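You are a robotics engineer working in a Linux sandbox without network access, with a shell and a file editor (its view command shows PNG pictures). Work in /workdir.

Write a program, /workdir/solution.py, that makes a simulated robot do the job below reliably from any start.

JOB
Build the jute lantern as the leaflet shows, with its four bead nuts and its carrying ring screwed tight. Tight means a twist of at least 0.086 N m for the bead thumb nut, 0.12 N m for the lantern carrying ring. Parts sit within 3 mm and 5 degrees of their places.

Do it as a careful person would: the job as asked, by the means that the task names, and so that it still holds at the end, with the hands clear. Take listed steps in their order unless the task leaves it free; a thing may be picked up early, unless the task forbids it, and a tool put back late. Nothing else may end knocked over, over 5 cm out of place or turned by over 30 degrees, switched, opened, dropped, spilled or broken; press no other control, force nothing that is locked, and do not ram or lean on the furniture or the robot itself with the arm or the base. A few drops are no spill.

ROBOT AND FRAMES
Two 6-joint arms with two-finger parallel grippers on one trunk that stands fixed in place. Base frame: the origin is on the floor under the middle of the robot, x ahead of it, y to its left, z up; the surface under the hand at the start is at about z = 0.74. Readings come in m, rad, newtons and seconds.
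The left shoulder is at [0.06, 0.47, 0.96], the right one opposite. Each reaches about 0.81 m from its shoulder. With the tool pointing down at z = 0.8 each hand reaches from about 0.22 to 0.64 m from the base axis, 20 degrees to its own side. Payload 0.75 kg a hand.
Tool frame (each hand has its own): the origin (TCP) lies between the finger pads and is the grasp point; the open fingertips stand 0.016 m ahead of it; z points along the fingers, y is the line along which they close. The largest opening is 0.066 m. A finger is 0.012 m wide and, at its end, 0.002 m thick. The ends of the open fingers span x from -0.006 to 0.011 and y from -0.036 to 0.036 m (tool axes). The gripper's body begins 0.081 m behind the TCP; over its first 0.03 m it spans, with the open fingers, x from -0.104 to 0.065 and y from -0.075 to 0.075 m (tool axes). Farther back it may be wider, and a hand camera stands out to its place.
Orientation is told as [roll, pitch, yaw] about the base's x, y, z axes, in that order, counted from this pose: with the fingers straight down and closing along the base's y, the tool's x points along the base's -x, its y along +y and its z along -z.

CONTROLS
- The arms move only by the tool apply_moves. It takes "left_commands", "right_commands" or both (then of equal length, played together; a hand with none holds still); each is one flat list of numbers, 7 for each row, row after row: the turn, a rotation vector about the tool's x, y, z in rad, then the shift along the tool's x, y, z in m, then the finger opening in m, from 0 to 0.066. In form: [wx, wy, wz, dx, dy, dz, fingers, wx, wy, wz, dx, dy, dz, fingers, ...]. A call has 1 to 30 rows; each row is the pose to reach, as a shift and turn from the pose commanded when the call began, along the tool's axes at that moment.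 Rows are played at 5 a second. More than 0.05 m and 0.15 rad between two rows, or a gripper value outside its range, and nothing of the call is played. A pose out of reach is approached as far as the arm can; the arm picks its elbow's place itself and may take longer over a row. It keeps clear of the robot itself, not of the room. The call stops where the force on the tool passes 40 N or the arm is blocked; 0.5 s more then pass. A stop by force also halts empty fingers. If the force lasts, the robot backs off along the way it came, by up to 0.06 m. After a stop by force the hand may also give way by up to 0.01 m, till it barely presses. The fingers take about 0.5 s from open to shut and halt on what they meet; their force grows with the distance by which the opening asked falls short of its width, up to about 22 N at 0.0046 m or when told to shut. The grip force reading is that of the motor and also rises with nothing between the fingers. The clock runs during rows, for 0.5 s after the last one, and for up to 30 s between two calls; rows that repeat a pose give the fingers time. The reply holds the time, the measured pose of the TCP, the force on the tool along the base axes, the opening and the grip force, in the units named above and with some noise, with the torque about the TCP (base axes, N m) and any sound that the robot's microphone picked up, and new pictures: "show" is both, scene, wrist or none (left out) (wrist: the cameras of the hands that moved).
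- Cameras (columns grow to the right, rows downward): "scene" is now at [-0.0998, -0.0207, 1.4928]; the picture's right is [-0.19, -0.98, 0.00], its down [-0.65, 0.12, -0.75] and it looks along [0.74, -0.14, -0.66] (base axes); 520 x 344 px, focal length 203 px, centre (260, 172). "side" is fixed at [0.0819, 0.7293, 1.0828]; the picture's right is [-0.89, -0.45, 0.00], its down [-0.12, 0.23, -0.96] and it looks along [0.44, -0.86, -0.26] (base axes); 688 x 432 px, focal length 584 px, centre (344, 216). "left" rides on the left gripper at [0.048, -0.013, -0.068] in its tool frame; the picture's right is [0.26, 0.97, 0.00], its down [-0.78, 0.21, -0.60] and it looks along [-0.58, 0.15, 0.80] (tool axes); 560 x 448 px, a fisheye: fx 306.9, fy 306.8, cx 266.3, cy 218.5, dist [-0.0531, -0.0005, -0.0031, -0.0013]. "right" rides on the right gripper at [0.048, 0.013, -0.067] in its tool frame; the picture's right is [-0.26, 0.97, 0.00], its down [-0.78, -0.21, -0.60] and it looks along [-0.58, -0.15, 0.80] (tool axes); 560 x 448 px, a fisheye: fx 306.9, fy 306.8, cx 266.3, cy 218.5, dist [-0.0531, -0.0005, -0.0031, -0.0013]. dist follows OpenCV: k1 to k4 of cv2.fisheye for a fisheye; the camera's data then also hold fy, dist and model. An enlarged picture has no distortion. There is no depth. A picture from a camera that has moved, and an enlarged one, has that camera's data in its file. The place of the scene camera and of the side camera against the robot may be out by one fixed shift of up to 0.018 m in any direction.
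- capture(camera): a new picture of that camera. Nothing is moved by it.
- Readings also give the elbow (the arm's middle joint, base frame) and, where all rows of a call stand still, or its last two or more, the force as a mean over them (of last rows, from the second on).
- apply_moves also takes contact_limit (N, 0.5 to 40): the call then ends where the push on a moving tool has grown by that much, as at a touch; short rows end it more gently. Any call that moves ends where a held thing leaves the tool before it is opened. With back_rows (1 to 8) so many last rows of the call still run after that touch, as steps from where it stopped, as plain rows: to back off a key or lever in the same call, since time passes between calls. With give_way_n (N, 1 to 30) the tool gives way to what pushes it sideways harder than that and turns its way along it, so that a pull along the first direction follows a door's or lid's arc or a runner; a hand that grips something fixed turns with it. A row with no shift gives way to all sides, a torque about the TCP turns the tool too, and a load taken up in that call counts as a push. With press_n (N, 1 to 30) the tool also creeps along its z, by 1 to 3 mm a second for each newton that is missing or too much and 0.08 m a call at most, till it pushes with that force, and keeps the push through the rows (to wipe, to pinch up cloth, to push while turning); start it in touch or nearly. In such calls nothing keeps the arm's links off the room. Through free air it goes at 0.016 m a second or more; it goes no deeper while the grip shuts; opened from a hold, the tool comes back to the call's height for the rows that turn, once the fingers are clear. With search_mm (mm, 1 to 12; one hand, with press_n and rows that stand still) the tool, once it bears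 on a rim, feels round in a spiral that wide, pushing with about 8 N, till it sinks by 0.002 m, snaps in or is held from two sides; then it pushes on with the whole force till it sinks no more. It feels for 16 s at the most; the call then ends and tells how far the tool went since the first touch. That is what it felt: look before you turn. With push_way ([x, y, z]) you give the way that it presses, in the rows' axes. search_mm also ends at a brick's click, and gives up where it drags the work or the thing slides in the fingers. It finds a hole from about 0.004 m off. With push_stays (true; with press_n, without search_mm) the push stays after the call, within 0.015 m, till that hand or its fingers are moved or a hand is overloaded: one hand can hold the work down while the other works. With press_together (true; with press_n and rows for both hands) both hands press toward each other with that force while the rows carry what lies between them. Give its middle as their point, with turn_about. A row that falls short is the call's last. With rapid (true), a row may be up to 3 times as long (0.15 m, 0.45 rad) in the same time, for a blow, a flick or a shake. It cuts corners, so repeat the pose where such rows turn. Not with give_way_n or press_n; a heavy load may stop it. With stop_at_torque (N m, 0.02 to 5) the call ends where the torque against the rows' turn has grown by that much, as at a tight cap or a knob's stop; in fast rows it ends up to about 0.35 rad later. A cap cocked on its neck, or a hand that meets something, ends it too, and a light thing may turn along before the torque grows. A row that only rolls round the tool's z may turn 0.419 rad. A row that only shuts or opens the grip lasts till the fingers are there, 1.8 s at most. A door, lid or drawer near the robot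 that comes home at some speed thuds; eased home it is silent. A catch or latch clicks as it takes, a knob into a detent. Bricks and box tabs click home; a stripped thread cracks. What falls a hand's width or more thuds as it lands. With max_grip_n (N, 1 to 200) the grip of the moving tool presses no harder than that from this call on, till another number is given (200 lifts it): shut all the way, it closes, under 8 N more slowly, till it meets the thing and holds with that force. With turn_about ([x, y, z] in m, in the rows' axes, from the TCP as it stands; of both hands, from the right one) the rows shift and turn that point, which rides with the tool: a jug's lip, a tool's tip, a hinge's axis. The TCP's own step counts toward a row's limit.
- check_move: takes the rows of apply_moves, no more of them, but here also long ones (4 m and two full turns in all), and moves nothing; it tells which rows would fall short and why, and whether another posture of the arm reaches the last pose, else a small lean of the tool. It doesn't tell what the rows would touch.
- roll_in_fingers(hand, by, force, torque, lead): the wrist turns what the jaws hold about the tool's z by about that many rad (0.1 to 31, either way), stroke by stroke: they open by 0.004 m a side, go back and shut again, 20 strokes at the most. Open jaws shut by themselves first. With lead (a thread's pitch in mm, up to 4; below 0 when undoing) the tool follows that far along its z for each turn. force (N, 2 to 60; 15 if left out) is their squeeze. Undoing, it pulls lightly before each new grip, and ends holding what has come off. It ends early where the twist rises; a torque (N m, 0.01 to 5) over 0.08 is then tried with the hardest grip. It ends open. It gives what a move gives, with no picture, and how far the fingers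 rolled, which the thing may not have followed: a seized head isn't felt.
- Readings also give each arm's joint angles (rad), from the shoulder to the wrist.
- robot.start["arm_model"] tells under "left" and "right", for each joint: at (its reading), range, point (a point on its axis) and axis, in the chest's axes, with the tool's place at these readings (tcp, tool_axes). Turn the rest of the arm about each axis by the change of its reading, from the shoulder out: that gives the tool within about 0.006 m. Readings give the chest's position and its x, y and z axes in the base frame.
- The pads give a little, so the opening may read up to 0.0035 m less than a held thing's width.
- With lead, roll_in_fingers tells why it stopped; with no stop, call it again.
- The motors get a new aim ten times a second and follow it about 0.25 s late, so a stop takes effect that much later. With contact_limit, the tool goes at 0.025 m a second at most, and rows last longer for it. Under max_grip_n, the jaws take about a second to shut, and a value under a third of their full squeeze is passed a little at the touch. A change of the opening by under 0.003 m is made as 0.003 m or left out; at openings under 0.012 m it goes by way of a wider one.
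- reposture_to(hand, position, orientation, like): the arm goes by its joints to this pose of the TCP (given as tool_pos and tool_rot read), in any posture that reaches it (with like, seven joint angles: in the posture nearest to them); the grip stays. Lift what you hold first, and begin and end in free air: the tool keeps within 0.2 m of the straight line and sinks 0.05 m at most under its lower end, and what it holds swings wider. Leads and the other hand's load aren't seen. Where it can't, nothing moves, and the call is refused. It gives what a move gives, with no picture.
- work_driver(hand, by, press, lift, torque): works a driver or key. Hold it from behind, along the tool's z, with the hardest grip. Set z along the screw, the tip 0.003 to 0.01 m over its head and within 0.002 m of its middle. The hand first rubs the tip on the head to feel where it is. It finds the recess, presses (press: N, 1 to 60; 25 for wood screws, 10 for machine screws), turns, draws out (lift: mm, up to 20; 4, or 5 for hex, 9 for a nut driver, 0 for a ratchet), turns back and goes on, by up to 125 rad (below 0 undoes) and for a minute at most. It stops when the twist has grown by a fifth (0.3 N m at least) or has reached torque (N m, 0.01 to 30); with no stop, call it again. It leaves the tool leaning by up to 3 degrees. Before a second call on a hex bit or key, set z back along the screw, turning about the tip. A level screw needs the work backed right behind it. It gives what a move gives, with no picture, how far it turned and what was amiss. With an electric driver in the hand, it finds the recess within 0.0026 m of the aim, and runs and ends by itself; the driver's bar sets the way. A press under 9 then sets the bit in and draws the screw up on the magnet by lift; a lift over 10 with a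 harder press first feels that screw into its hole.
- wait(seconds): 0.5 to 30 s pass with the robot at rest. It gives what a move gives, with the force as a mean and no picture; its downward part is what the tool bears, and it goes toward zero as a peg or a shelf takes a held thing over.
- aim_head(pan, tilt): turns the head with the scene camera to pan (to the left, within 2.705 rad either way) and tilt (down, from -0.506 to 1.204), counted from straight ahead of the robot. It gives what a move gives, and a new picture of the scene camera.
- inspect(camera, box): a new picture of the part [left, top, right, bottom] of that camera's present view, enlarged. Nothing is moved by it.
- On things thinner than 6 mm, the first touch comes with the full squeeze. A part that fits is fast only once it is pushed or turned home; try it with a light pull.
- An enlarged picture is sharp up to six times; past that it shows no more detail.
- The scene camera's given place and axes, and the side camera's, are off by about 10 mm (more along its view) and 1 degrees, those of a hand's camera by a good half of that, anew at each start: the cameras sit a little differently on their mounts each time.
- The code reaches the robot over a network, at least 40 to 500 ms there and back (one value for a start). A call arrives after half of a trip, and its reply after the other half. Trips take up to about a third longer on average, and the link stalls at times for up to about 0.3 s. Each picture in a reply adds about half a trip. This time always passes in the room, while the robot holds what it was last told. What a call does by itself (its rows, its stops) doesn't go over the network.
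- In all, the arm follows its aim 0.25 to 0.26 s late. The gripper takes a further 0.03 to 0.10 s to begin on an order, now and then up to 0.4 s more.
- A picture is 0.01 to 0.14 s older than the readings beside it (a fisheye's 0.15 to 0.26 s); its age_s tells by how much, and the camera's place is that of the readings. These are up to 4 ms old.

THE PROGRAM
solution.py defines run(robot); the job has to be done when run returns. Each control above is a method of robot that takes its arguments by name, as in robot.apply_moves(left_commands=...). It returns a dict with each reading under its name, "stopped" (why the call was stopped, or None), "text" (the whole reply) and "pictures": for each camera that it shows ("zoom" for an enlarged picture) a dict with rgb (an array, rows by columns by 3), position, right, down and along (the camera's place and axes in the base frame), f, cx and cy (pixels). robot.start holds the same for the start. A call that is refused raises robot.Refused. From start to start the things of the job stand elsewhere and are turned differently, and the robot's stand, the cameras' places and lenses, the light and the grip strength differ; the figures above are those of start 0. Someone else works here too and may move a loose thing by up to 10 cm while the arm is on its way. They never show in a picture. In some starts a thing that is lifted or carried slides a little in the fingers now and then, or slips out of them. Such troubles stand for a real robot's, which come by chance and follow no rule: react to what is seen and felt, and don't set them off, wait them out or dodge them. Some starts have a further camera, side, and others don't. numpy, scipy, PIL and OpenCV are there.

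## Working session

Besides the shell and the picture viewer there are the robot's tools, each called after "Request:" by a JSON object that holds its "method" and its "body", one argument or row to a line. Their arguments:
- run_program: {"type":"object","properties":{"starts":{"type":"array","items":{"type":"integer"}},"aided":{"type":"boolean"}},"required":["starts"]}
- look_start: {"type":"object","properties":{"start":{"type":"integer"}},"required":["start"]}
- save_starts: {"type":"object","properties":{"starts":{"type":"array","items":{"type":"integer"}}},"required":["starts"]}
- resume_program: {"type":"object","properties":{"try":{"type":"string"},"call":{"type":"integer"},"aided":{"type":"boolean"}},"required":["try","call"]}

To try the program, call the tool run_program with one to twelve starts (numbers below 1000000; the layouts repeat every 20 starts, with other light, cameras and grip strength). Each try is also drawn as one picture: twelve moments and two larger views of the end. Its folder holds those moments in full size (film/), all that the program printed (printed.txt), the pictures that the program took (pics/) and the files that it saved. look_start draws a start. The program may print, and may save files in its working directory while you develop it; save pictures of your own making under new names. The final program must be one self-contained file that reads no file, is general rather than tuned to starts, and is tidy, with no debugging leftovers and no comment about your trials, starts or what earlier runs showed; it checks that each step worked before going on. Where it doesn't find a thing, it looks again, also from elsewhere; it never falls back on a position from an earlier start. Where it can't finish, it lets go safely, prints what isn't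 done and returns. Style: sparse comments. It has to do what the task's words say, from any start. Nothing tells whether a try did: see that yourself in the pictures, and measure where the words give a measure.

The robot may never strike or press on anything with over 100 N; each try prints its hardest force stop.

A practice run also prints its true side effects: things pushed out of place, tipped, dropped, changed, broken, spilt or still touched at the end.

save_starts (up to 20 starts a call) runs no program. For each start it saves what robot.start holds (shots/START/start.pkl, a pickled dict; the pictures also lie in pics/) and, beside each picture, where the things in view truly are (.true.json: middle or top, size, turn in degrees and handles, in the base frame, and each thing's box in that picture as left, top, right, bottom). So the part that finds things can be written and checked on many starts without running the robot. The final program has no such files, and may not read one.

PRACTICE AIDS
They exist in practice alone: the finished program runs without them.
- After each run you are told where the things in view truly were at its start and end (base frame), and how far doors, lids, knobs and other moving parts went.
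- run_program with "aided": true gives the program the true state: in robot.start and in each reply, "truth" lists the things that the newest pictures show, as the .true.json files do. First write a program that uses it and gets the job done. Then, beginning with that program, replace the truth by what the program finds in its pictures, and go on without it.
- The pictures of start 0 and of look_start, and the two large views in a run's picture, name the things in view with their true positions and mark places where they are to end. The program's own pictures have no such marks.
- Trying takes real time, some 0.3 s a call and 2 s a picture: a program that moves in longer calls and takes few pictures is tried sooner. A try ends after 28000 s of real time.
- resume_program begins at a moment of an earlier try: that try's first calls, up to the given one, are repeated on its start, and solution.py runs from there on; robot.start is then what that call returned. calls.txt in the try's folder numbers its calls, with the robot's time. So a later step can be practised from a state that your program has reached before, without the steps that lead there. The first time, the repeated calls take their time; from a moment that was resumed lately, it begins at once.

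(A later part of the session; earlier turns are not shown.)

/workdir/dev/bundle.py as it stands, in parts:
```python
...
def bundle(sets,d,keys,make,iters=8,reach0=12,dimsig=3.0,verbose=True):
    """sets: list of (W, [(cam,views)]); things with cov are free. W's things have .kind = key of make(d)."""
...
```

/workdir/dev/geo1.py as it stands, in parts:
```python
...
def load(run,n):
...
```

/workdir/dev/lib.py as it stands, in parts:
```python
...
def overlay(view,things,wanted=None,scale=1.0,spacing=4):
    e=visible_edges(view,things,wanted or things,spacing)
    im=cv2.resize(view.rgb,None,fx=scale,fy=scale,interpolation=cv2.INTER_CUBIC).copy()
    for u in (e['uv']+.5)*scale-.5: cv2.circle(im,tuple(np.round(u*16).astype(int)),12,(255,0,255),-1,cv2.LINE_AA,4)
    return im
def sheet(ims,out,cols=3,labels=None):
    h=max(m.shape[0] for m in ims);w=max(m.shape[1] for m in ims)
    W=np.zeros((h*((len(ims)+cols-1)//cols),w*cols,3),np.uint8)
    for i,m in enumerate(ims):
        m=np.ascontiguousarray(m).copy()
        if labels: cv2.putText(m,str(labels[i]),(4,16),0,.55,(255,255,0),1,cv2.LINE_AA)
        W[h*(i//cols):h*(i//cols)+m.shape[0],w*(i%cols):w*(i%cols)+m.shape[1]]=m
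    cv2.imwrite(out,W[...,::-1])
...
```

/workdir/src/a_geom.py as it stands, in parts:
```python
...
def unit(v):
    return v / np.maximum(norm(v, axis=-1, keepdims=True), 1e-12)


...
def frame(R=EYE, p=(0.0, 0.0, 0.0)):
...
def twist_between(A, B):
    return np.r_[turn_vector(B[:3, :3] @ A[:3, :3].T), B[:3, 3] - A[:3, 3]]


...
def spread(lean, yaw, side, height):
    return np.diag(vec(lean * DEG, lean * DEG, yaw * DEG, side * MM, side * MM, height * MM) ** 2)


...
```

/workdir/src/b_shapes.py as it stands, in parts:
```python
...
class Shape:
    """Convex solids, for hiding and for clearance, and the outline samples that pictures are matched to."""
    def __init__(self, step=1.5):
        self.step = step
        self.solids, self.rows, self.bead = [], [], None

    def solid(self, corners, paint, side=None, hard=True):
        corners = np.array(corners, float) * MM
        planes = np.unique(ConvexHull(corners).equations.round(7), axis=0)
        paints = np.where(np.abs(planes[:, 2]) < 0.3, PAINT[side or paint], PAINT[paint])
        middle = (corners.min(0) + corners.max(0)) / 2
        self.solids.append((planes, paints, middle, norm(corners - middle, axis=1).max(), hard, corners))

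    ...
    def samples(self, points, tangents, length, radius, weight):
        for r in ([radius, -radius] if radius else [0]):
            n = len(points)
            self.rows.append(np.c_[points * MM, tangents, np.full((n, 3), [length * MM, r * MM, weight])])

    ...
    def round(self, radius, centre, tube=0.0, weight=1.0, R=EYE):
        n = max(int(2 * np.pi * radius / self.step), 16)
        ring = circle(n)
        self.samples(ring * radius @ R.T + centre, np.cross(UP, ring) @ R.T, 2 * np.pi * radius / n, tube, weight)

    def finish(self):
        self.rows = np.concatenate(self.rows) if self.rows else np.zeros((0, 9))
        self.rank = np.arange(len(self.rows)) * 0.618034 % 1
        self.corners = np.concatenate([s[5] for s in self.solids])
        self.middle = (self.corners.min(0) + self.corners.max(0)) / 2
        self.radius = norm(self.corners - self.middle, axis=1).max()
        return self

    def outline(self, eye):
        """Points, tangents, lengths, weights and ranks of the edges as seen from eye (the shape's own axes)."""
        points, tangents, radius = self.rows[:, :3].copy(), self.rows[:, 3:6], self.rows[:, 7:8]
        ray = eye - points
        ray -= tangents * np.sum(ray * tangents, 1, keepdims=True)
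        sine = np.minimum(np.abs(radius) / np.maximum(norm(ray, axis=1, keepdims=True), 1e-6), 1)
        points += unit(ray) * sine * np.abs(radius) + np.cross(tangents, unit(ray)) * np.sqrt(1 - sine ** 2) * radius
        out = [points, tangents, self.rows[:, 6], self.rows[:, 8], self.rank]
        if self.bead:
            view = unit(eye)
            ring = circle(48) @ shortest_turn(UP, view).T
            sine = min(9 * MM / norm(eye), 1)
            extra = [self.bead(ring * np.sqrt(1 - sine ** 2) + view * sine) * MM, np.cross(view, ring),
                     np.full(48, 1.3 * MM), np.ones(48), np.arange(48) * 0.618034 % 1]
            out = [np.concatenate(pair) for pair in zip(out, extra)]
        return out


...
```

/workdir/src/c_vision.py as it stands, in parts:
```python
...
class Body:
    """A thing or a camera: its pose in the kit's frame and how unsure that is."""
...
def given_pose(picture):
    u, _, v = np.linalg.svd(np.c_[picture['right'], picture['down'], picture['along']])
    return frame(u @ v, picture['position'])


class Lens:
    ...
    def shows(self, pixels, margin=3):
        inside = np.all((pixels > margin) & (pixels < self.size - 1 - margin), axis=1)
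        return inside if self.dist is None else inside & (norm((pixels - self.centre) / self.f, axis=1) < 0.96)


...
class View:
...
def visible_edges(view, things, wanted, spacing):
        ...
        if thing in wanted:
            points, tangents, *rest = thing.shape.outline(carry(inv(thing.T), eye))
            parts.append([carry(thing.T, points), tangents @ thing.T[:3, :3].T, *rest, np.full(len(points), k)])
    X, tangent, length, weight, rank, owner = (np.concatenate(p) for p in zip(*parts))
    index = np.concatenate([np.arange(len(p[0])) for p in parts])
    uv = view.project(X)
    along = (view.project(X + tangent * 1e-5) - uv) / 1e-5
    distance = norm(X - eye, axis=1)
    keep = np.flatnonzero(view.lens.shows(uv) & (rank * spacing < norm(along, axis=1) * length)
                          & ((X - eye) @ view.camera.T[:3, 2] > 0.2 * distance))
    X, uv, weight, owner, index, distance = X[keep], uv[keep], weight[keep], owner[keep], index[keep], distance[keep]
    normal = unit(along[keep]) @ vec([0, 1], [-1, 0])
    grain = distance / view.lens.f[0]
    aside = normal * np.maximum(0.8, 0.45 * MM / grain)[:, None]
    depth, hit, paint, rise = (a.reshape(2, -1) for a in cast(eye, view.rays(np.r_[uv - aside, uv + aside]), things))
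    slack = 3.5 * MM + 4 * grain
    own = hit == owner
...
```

View /tmp/a.png

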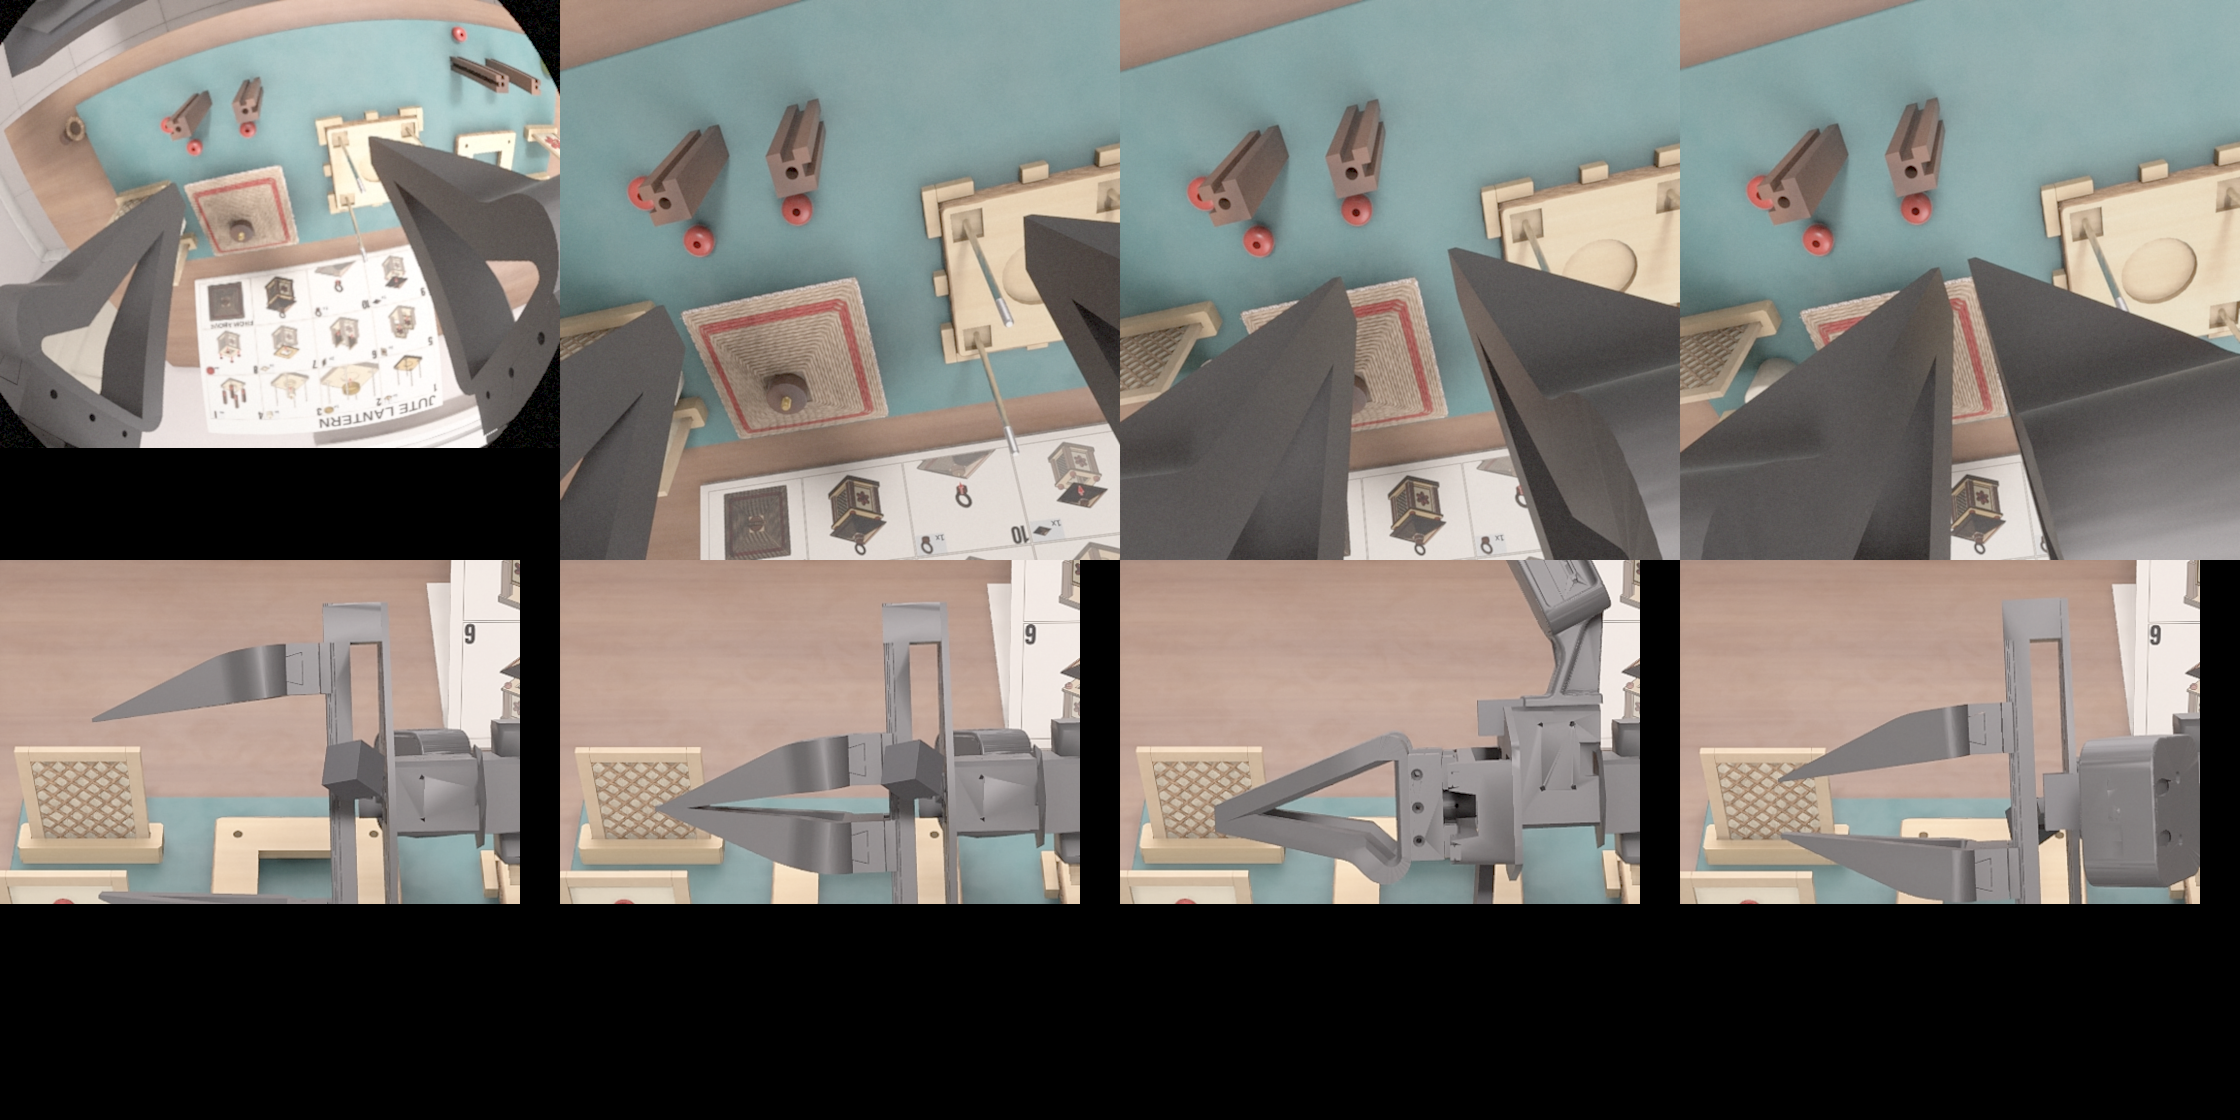

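```bash
cd /workdir; cat > dev/fing.py <<'E'
exec(open('/workdir/dev/lib.py').read()); exec(open('/workdir/dev/bundle.py').read())
F=dict(x0=-4.,x1=8.5,y0=0.,t=1.5,sx0=36.,sx1=32.,si=12.,so=48.,gs=100.,tip=16.)
def fingers(d,gap):
    s=Shape(step=1.5)
    for side in(1,-1):
        def sec(b): 
            y=gap*d['gs']/200+d['y0']; xa,xb=d['x0']-b*d['sx0']/100,d['x1']+b*d['sx1']/100; ya,yb=y+b*d['si']/100,y+d['t']+b*d['so']/100
            return [(x,side*yy,d['tip']-b) for x,yy in((xa,ya),(xb,ya),(xb,yb),(xa,yb))]
        s.solid(sec(0)+sec(50),'robot')
        for k in range(4):
            s.step=1.5; a,b=sec(0)[k],sec(40)[k]; n=26; t=(np.arange(n)[:,None]+.5)/n
            s.samples(vec(*a)+(vec(*b)-a)*t,np.tile(unit(vec(*b)-a),(n,1)),1.6,0,1)
            a,b=sec(0)[k],sec(0)[k-1]; n=(3,12)[k%2]; t=(np.arange(n)[:,None]+.7)/(n+.4)
            s.samples(vec(*a)+(vec(*b)-a)*t,np.tile(unit(vec(*b)-a),(n,1)),2,0,1)
    return s.finish()
def rot(rpy): return Rotation.from_euler('xyz',rpy).as_matrix()@np.diag([-1.,1,-1])
sets=[]; gaps={}
L=pickle.load(open('runs/005_start10/log.pkl','rb')); cam=None
for t,e in L:
    if 'right_finger_gap' in e: g=e['right_finger_gap']*1e3; print(g)
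    for c,p in e['pics'].items():
        if 'fing' in t:
            if cam is None: cam=Body('r',inv(frame(e['meas']['right'][1],e['meas']['right'][0]))@given_pose(p),cov=spread(.8,.8,4,6))
            gaps[f'f{g}']=g; sets.append(([Body(f'f{g}',frame())],[(cam,[View(p,cam)])]))
for n in range(20):
    st=pickle.load(open(f'shots/{n}/start.pkl','rb'))
    for h in('left','right'):
        p=st['pictures'][h]; cam=Body(h,inv(frame(rot(st[h+'_tool_rot']),st[h+'_tool_pos']))@given_pose(p),cov=spread(.8,.8,4,6)); g=st[h+'_finger_gap']*1e3
        gaps[f'f{g}']=g; sets.append(([Body(f'f{g}',frame())],[(cam,[View(p,cam)])]))
make=lambda d:{k:fingers(d,g) for k,g in gaps.items()}
S=make(F); cams={id(G[0][0]):G[0][0] for W,G in sets}
for c in cams.values(): c.T0=c.T.copy(); c.cov0=c.cov
def refit(d):
    S=make(d)
    for W,G in sets[:1]+sets[8:]:
        W[0].shape=S[W[0].name]; c=G[0][0]; c.T=c.T0.copy(); c.cov=c.cov0; c.q=list(fit(G[0][1],W,[c],starts=64,rounds=6).values())[0]; c.cov=c.cov0
d=F
for it in range(3):
    refit(d); d=bundle(sets,d,[k for k in d if k not in('tip',)],make,iters=5,reach0=14,verbose=False,dimsig=4)
    for h in('left','right'):
        tw=np.array([twist_between(c.T0,c.T)/np.r_[[DEG]*3,[MM]*3] for c in cams.values() if c.name==h]); print(h,np.median(tw,0),tw.std(0))
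print(np.array([c.q[0] for c in cams.values()]))
for h in('left','right'): print(h,np.mean([c.T0 for c in cams.values() if c.name==h],0).round(4).tolist())
sheet([overlay(G[0][1][0],W,spacing=6) for W,G in [sets[i] for i in(0,1,3,5,7,8,9,10,11,12,13,14)]],'/tmp/a.png',4)
E
time python dev/fing.py
```

```text
65.9
65.9
65.9
65.9
65.9
65.9
0.0
0.0
19.900000000000002
19.900000000000002
19.900000000000002
19.900000000000002
65.5
39.800000000000004
19.5
5.5
x0 0.33(0.80); x1 9.75(0.74); y0 -1.41(0.06); t -0.01(0.03); sx0 46.72(0.67); sx1 28.56(0.28); si 20.63(0.33); so 20.69(0.33); gs 96.11(1.03)
left [ 0.99 -0.32 -1.07 -2.13 -0.99  3.53] [0.97 0.6  0.81 3.14 2.34 5.34]
right [-0.67 -0.7   0.96  0.1  -1.51 -0.71] [0.85 0.71 0.77 3.29 2.88 5.76]
x0 0.64(0.80); x1 9.97(0.74); y0 0.18(0.04); t 0.00(0.02); sx0 29.07(0.49); sx1 31.91(0.26); si 6.87(0.22); so 6.87(0.22); gs 91.52(1.03)
left [ 0.37 -0.38 -0.21 -2.6   0.    6.9 ] [0.85 0.69 0.68 3.64 2.61 6.38]
right [-0.26 -0.45  0.5  -1.39 -1.65  3.52] [0.75 0.91 0.7  3.63 2.65 5.27]
x0 0.74(0.80); x1 10.13(0.74); y0 0.07(0.05); t 0.00(0.02); sx0 30.19(0.53); sx1 31.51(0.26); si 7.28(0.24); so 7.28(0.24); gs 91.93(1.03)
left [-0.02 -0.36 -0.51 -2.68 -0.58  9.07] [0.51 0.63 0.68 3.93 2.44 5.99]
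right [-0.12 -0.36  0.57 -0.88 -1.37  3.31] [0.59 0.64 0.44 3.63 2.1  5.36]
[0.8  0.79 0.82 0.81 0.78 0.76 0.78 0.58 0.84 0.83 0.84 0.85 0.5  0.84 0.85 0.78 0.83 0.8  0.79 0.77 0.8  0.83 0.83 0.8  0.84 0.79 0.87 0.85 0.78 0.84 0.82 0.76 0.87 0.82 0.86 0.78 0.8  0.81 0.86
 0.86 0.83]
left [[0.256, -0.7754, -0.5773, 0.0487], [0.9667, 0.2053, 0.1529, -0.0119], [-0.0, -0.5972, 0.8021, -0.0685], [0.0, 0.0, 0.0, 1.0]]
right [[-0.2559, -0.7756, -0.577, 0.0472], [0.9667, -0.2053, -0.1527, 0.0128], [-0.0001, -0.5969, 0.8023, -0.0675], [0.0, 0.0, 0.0, 1.0]]
real	0m18.541s
user	0m16.477s
sys	0m0.807s
```

View /tmp/a.png

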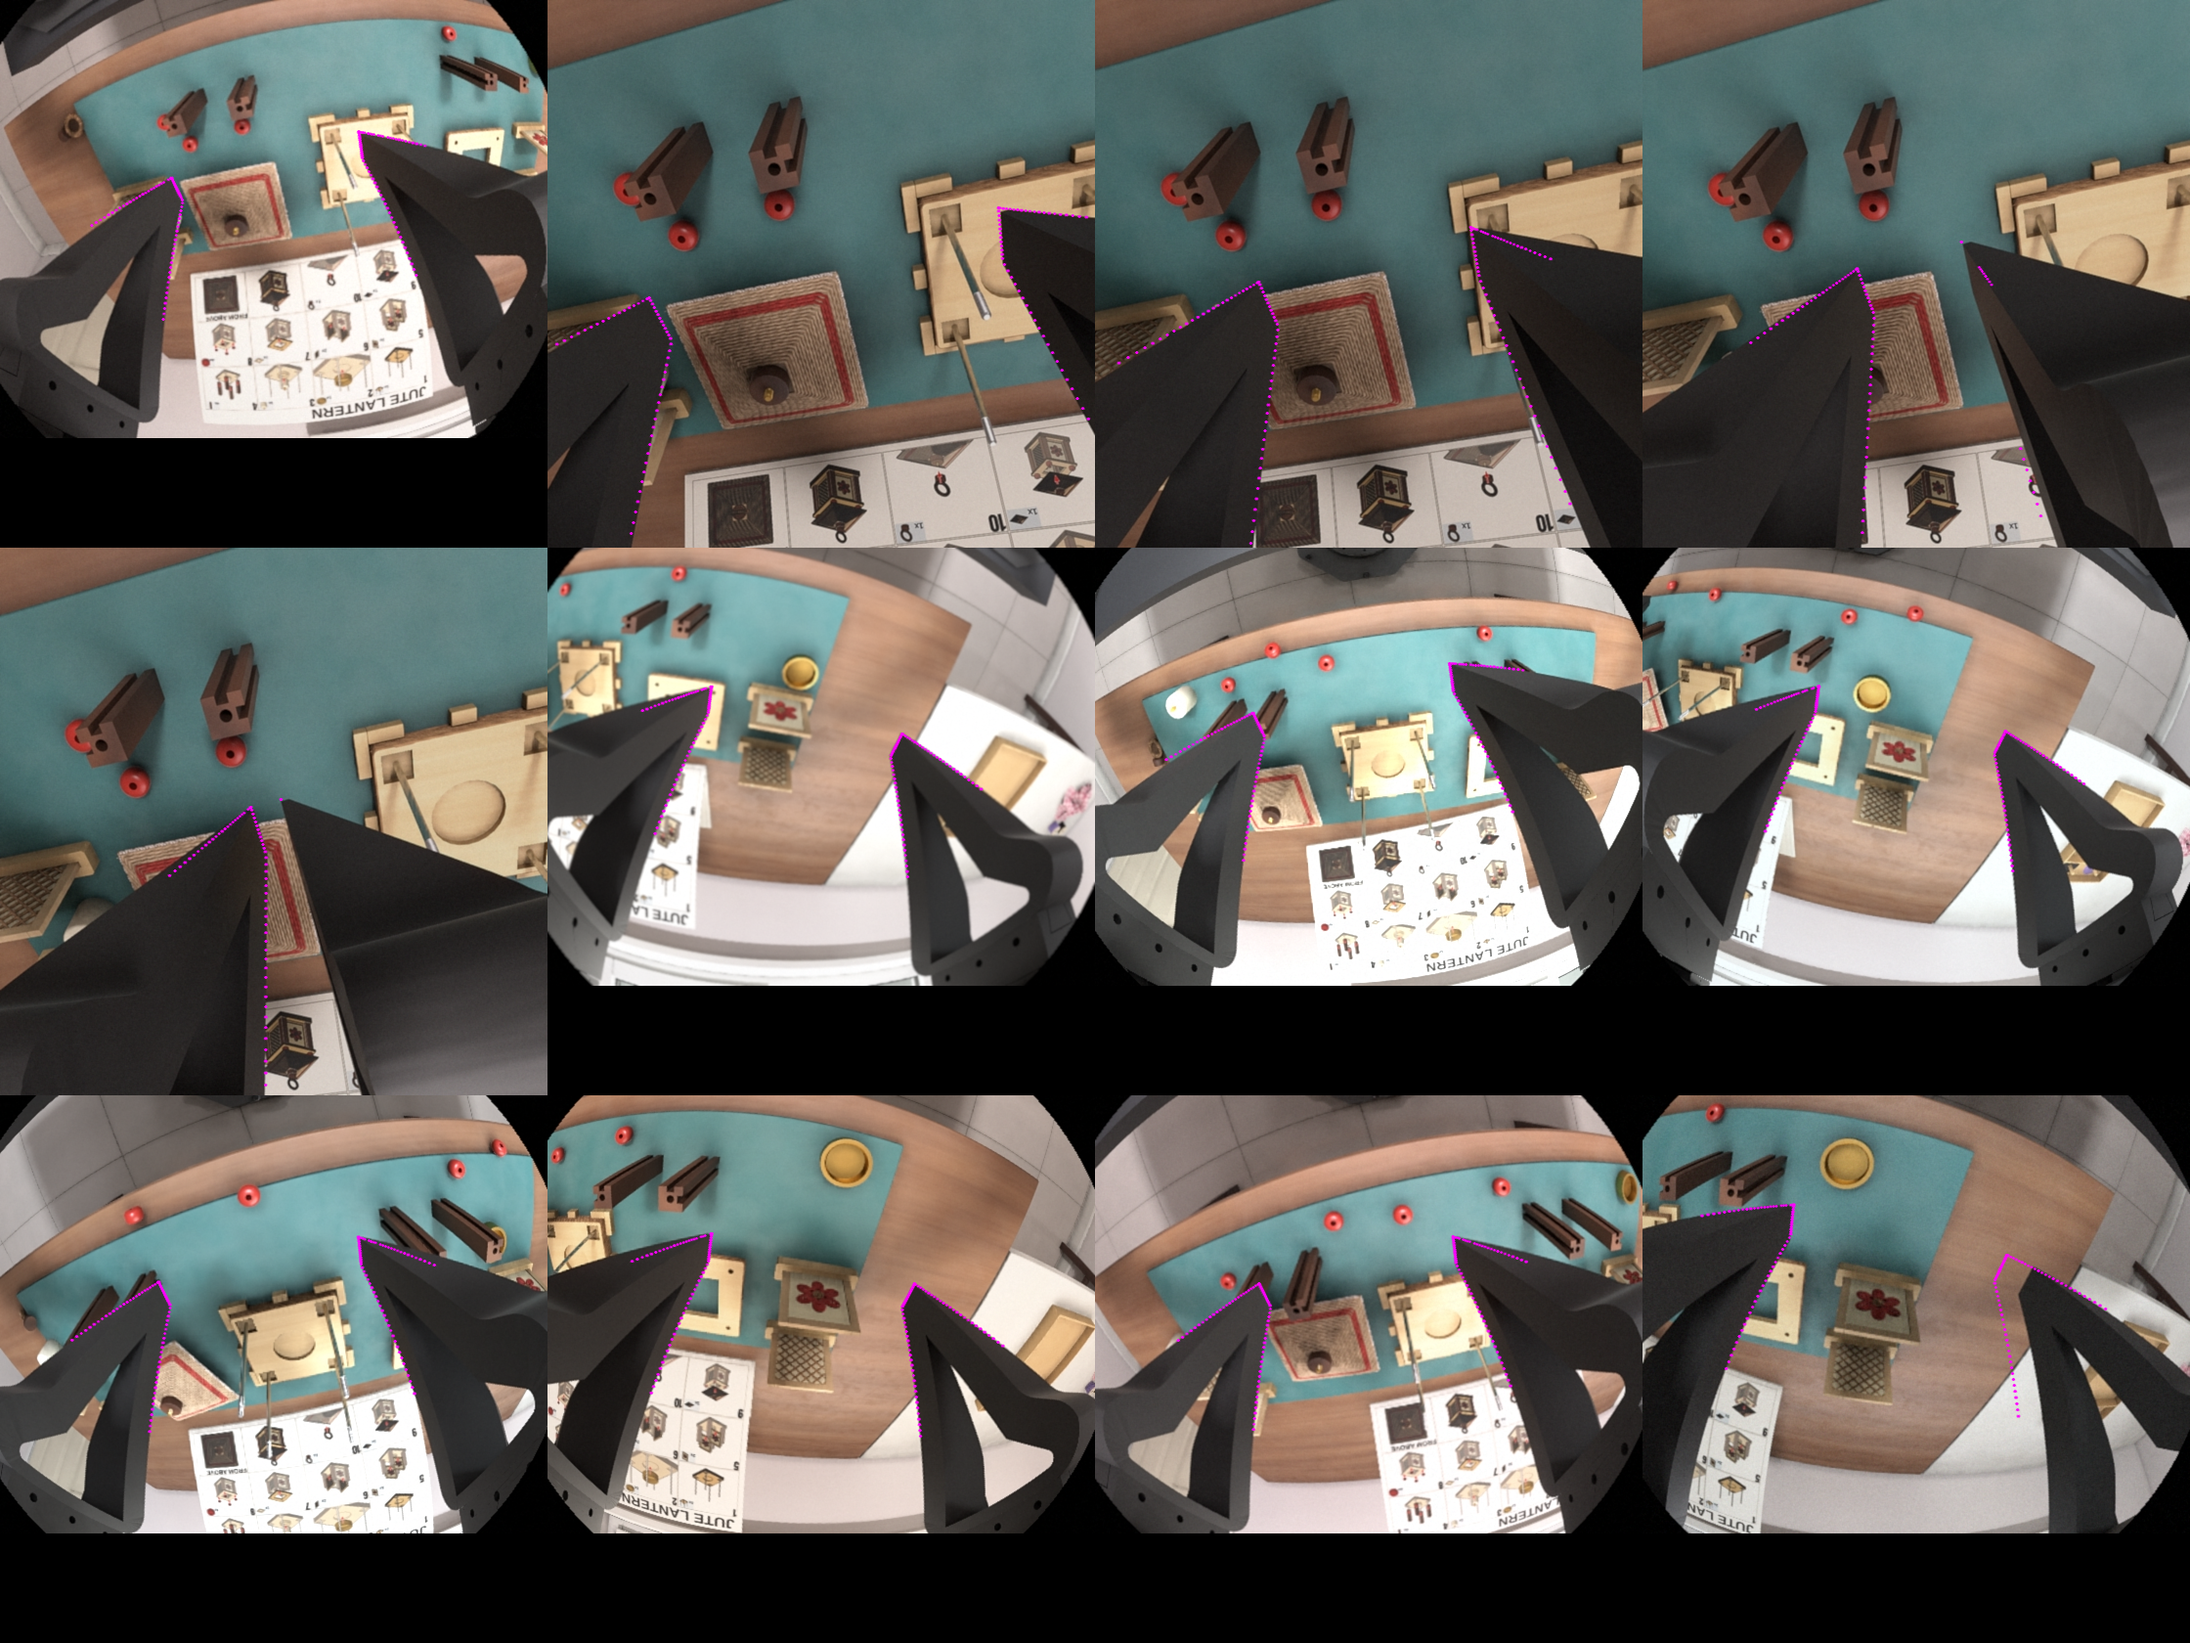

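```bash
cd /workdir; python - <<'E'
s=open('src/b_shapes.py').read()
s=s.replace("self.solids, self.rows, self.bead = [], [], None","self.solids, self.rows, self.bead, self.rim_only = [], [], None, False")
s=s.replace("""        if self.bead:
""","""        if self.rim_only:
            planes = self.solids[0][0]
            touches = np.abs(points @ planes[:, :3].T + planes[:, 3]) < 0.02 * MM
            facing = planes[:, :3] @ eye + planes[:, 3] > 0
            out[3] = out[3] * (np.any(touches & facing, 1) & np.any(touches & ~facing, 1))
        if self.bead:
""")
open('src/b_shapes.py','w').write(s)
s=open('src/c_vision.py').read()
s=s.replace("view.lens.shows(uv) & (rank","view.lens.shows(uv) & (weight > 0) & (rank")
open('src/c_vision.py','w').write(s)
s=open('dev/fing.py').read()
a=s.index("def fingers"); b=s.index("def rot(")
s=s[:a]+'''def fingers(d,gap,side):
    s=Shape(step=1.5); s.rim_only=True
    def sec(b): 
        y=gap*d['gs']/200+d['y0']; xa,xb=d['x0']-b*d['sx0']/100,d['x1']+b*d['sx1']/100; ya,yb=y+b*d['si']/100,y+d['t']+b*d['so']/100
        return [(x,side*yy,d['tip']-b) for x,yy in((xa,ya),(xb,ya),(xb,yb),(xa,yb))]
    s.solid(sec(0)+sec(50),'robot')
    for k in range(4):
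        a,b=sec(0)[k],sec(36)[k]; n=26; t=(np.arange(n)[:,None]+.5)/n
        s.samples(vec(*a)+(vec(*b)-a)*t,np.tile(unit(vec(*b)-a),(n,1)),1.6,0,1)
        a,b=sec(0)[k],sec(0)[k-1]; n=(3,12)[k%2]; t=(np.arange(n)[:,None]+.7)/(n+.4)
        s.samples(vec(*a)+(vec(*b)-a)*t,np.tile(unit(vec(*b)-a),(n,1)),2,0,1)
    return s.finish()
'''+s[b:]
s=s.replace("[Body(f'f{g}',frame())]","[Body(f'f{g}',frame()),Body(f'f{g}-',frame())]")
s=s.replace("make=lambda d:{k:fingers(d,g) for k,g in gaps.items()}","make=lambda d:{k+e:fingers(d,g,sd) for k,g in gaps.items() for e,sd in(('',1),('-',-1))}")
s=s.replace("W[0].shape=S[W[0].name];","W[0].shape=S[W[0].name]; W[1].shape=S[W[1].name];").replace("not in('tip',)","not in(('tip',) if it>1 else ('tip','gs','t'))").replace("range(3):\n    refit","range(4):\n    refit")
s=s.replace("x0=-4.,x1=8.5,y0=0.,t=1.5,sx0=36.,sx1=32.,si=12.,so=48.","x0=-2.,x1=8.5,y0=0.,t=1.,sx0=36.,sx1=32.,si=12.,so=42.").replace("spread(.8,.8,4,6)","spread(.7,.7,4.5,6)")
s=s.replace("(0,1,3,5,7,8,9,10,11,12,13,14)]],'/tmp/a.png',4)","(1,3,5,7,8,14)]],'/tmp/a.png',3)")
open('dev/fing.py','w').write(s)
E
time python dev/fing.py | tail -17
```

```text
5.5
x0 -1.23(0.70); x1 8.77(0.70); y0 -0.01(0.05); sx0 33.86(0.65); sx1 20.74(0.40); si 9.37(0.28); so 45.14(1.05)
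left [-0.19 -0.33 -0.39 -0.98 -1.96  2.2 ] [0.4  0.24 0.35 4.75 2.98 6.34]
right [ 0.05 -0.4   0.3   0.63 -0.38 -2.37] [0.29 0.23 0.34 4.66 2.92 4.82]
x0 -1.18(0.70); x1 8.81(0.70); y0 -0.00(0.05); sx0 33.94(0.64); sx1 20.41(0.40); si 9.27(0.28); so 45.29(1.06)
left [-0.11 -0.23 -0.36 -1.09 -1.83  3.16] [0.34 0.27 0.32 5.18 2.84 6.95]
right [-0.05 -0.27  0.26  0.46 -0.53 -2.55] [0.3  0.26 0.35 4.67 2.88 4.83]
x0 -1.10(0.86); x1 8.76(0.80); y0 -0.04(0.05); t 1.57(0.12); sx0 34.48(0.65); sx1 20.44(0.40); si 9.45(0.29); so 43.82(1.08); gs 100.06(1.05)
left [-0.11 -0.1  -0.34 -1.18 -1.82  3.1 ] [0.34 0.27 0.32 5.17 2.83 6.96]
right [-0.04 -0.16  0.24  0.37 -0.54 -2.6 ] [0.3  0.27 0.35 4.66 2.88 4.83]
x0 -1.05(0.86); x1 8.80(0.80); y0 -0.03(0.05); t 1.57(0.12); sx0 34.66(0.67); sx1 20.38(0.40); si 9.49(0.30); so 43.62(1.09); gs 100.02(1.05)
left [-0.11 -0.03 -0.34 -1.23 -1.82  3.06] [0.34 0.27 0.32 5.16 2.83 6.96]
right [-0.03 -0.09  0.24  0.32 -0.52 -2.63] [0.3  0.27 0.35 4.65 2.88 4.84]
[0.81 0.88 0.85 0.89 0.86 0.85 0.85 0.89 0.89 0.89 0.87 0.88 0.87 0.88 0.85 0.88 0.86 0.88 0.85 0.88 0.83 0.88 0.85 0.88 0.84 0.88 0.89 0.89 0.84 0.89 0.84 0.87 0.88 0.87 0.87 0.89 0.87 0.88 0.88
 0.89 0.88]
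left [[0.256, -0.7754, -0.5773, 0.0487], [0.9667, 0.2053, 0.1529, -0.0119], [-0.0, -0.5972, 0.8021, -0.0685], [0.0, 0.0, 0.0, 1.0]]
right [[-0.2559, -0.7756, -0.577, 0.0472], [0.9667, -0.2053, -0.1527, 0.0128], [-0.0001, -0.5969, 0.8023, -0.0675], [0.0, 0.0, 0.0, 1.0]]
real	0m24.469s
user	0m20.909s
sys	0m0.621s
```

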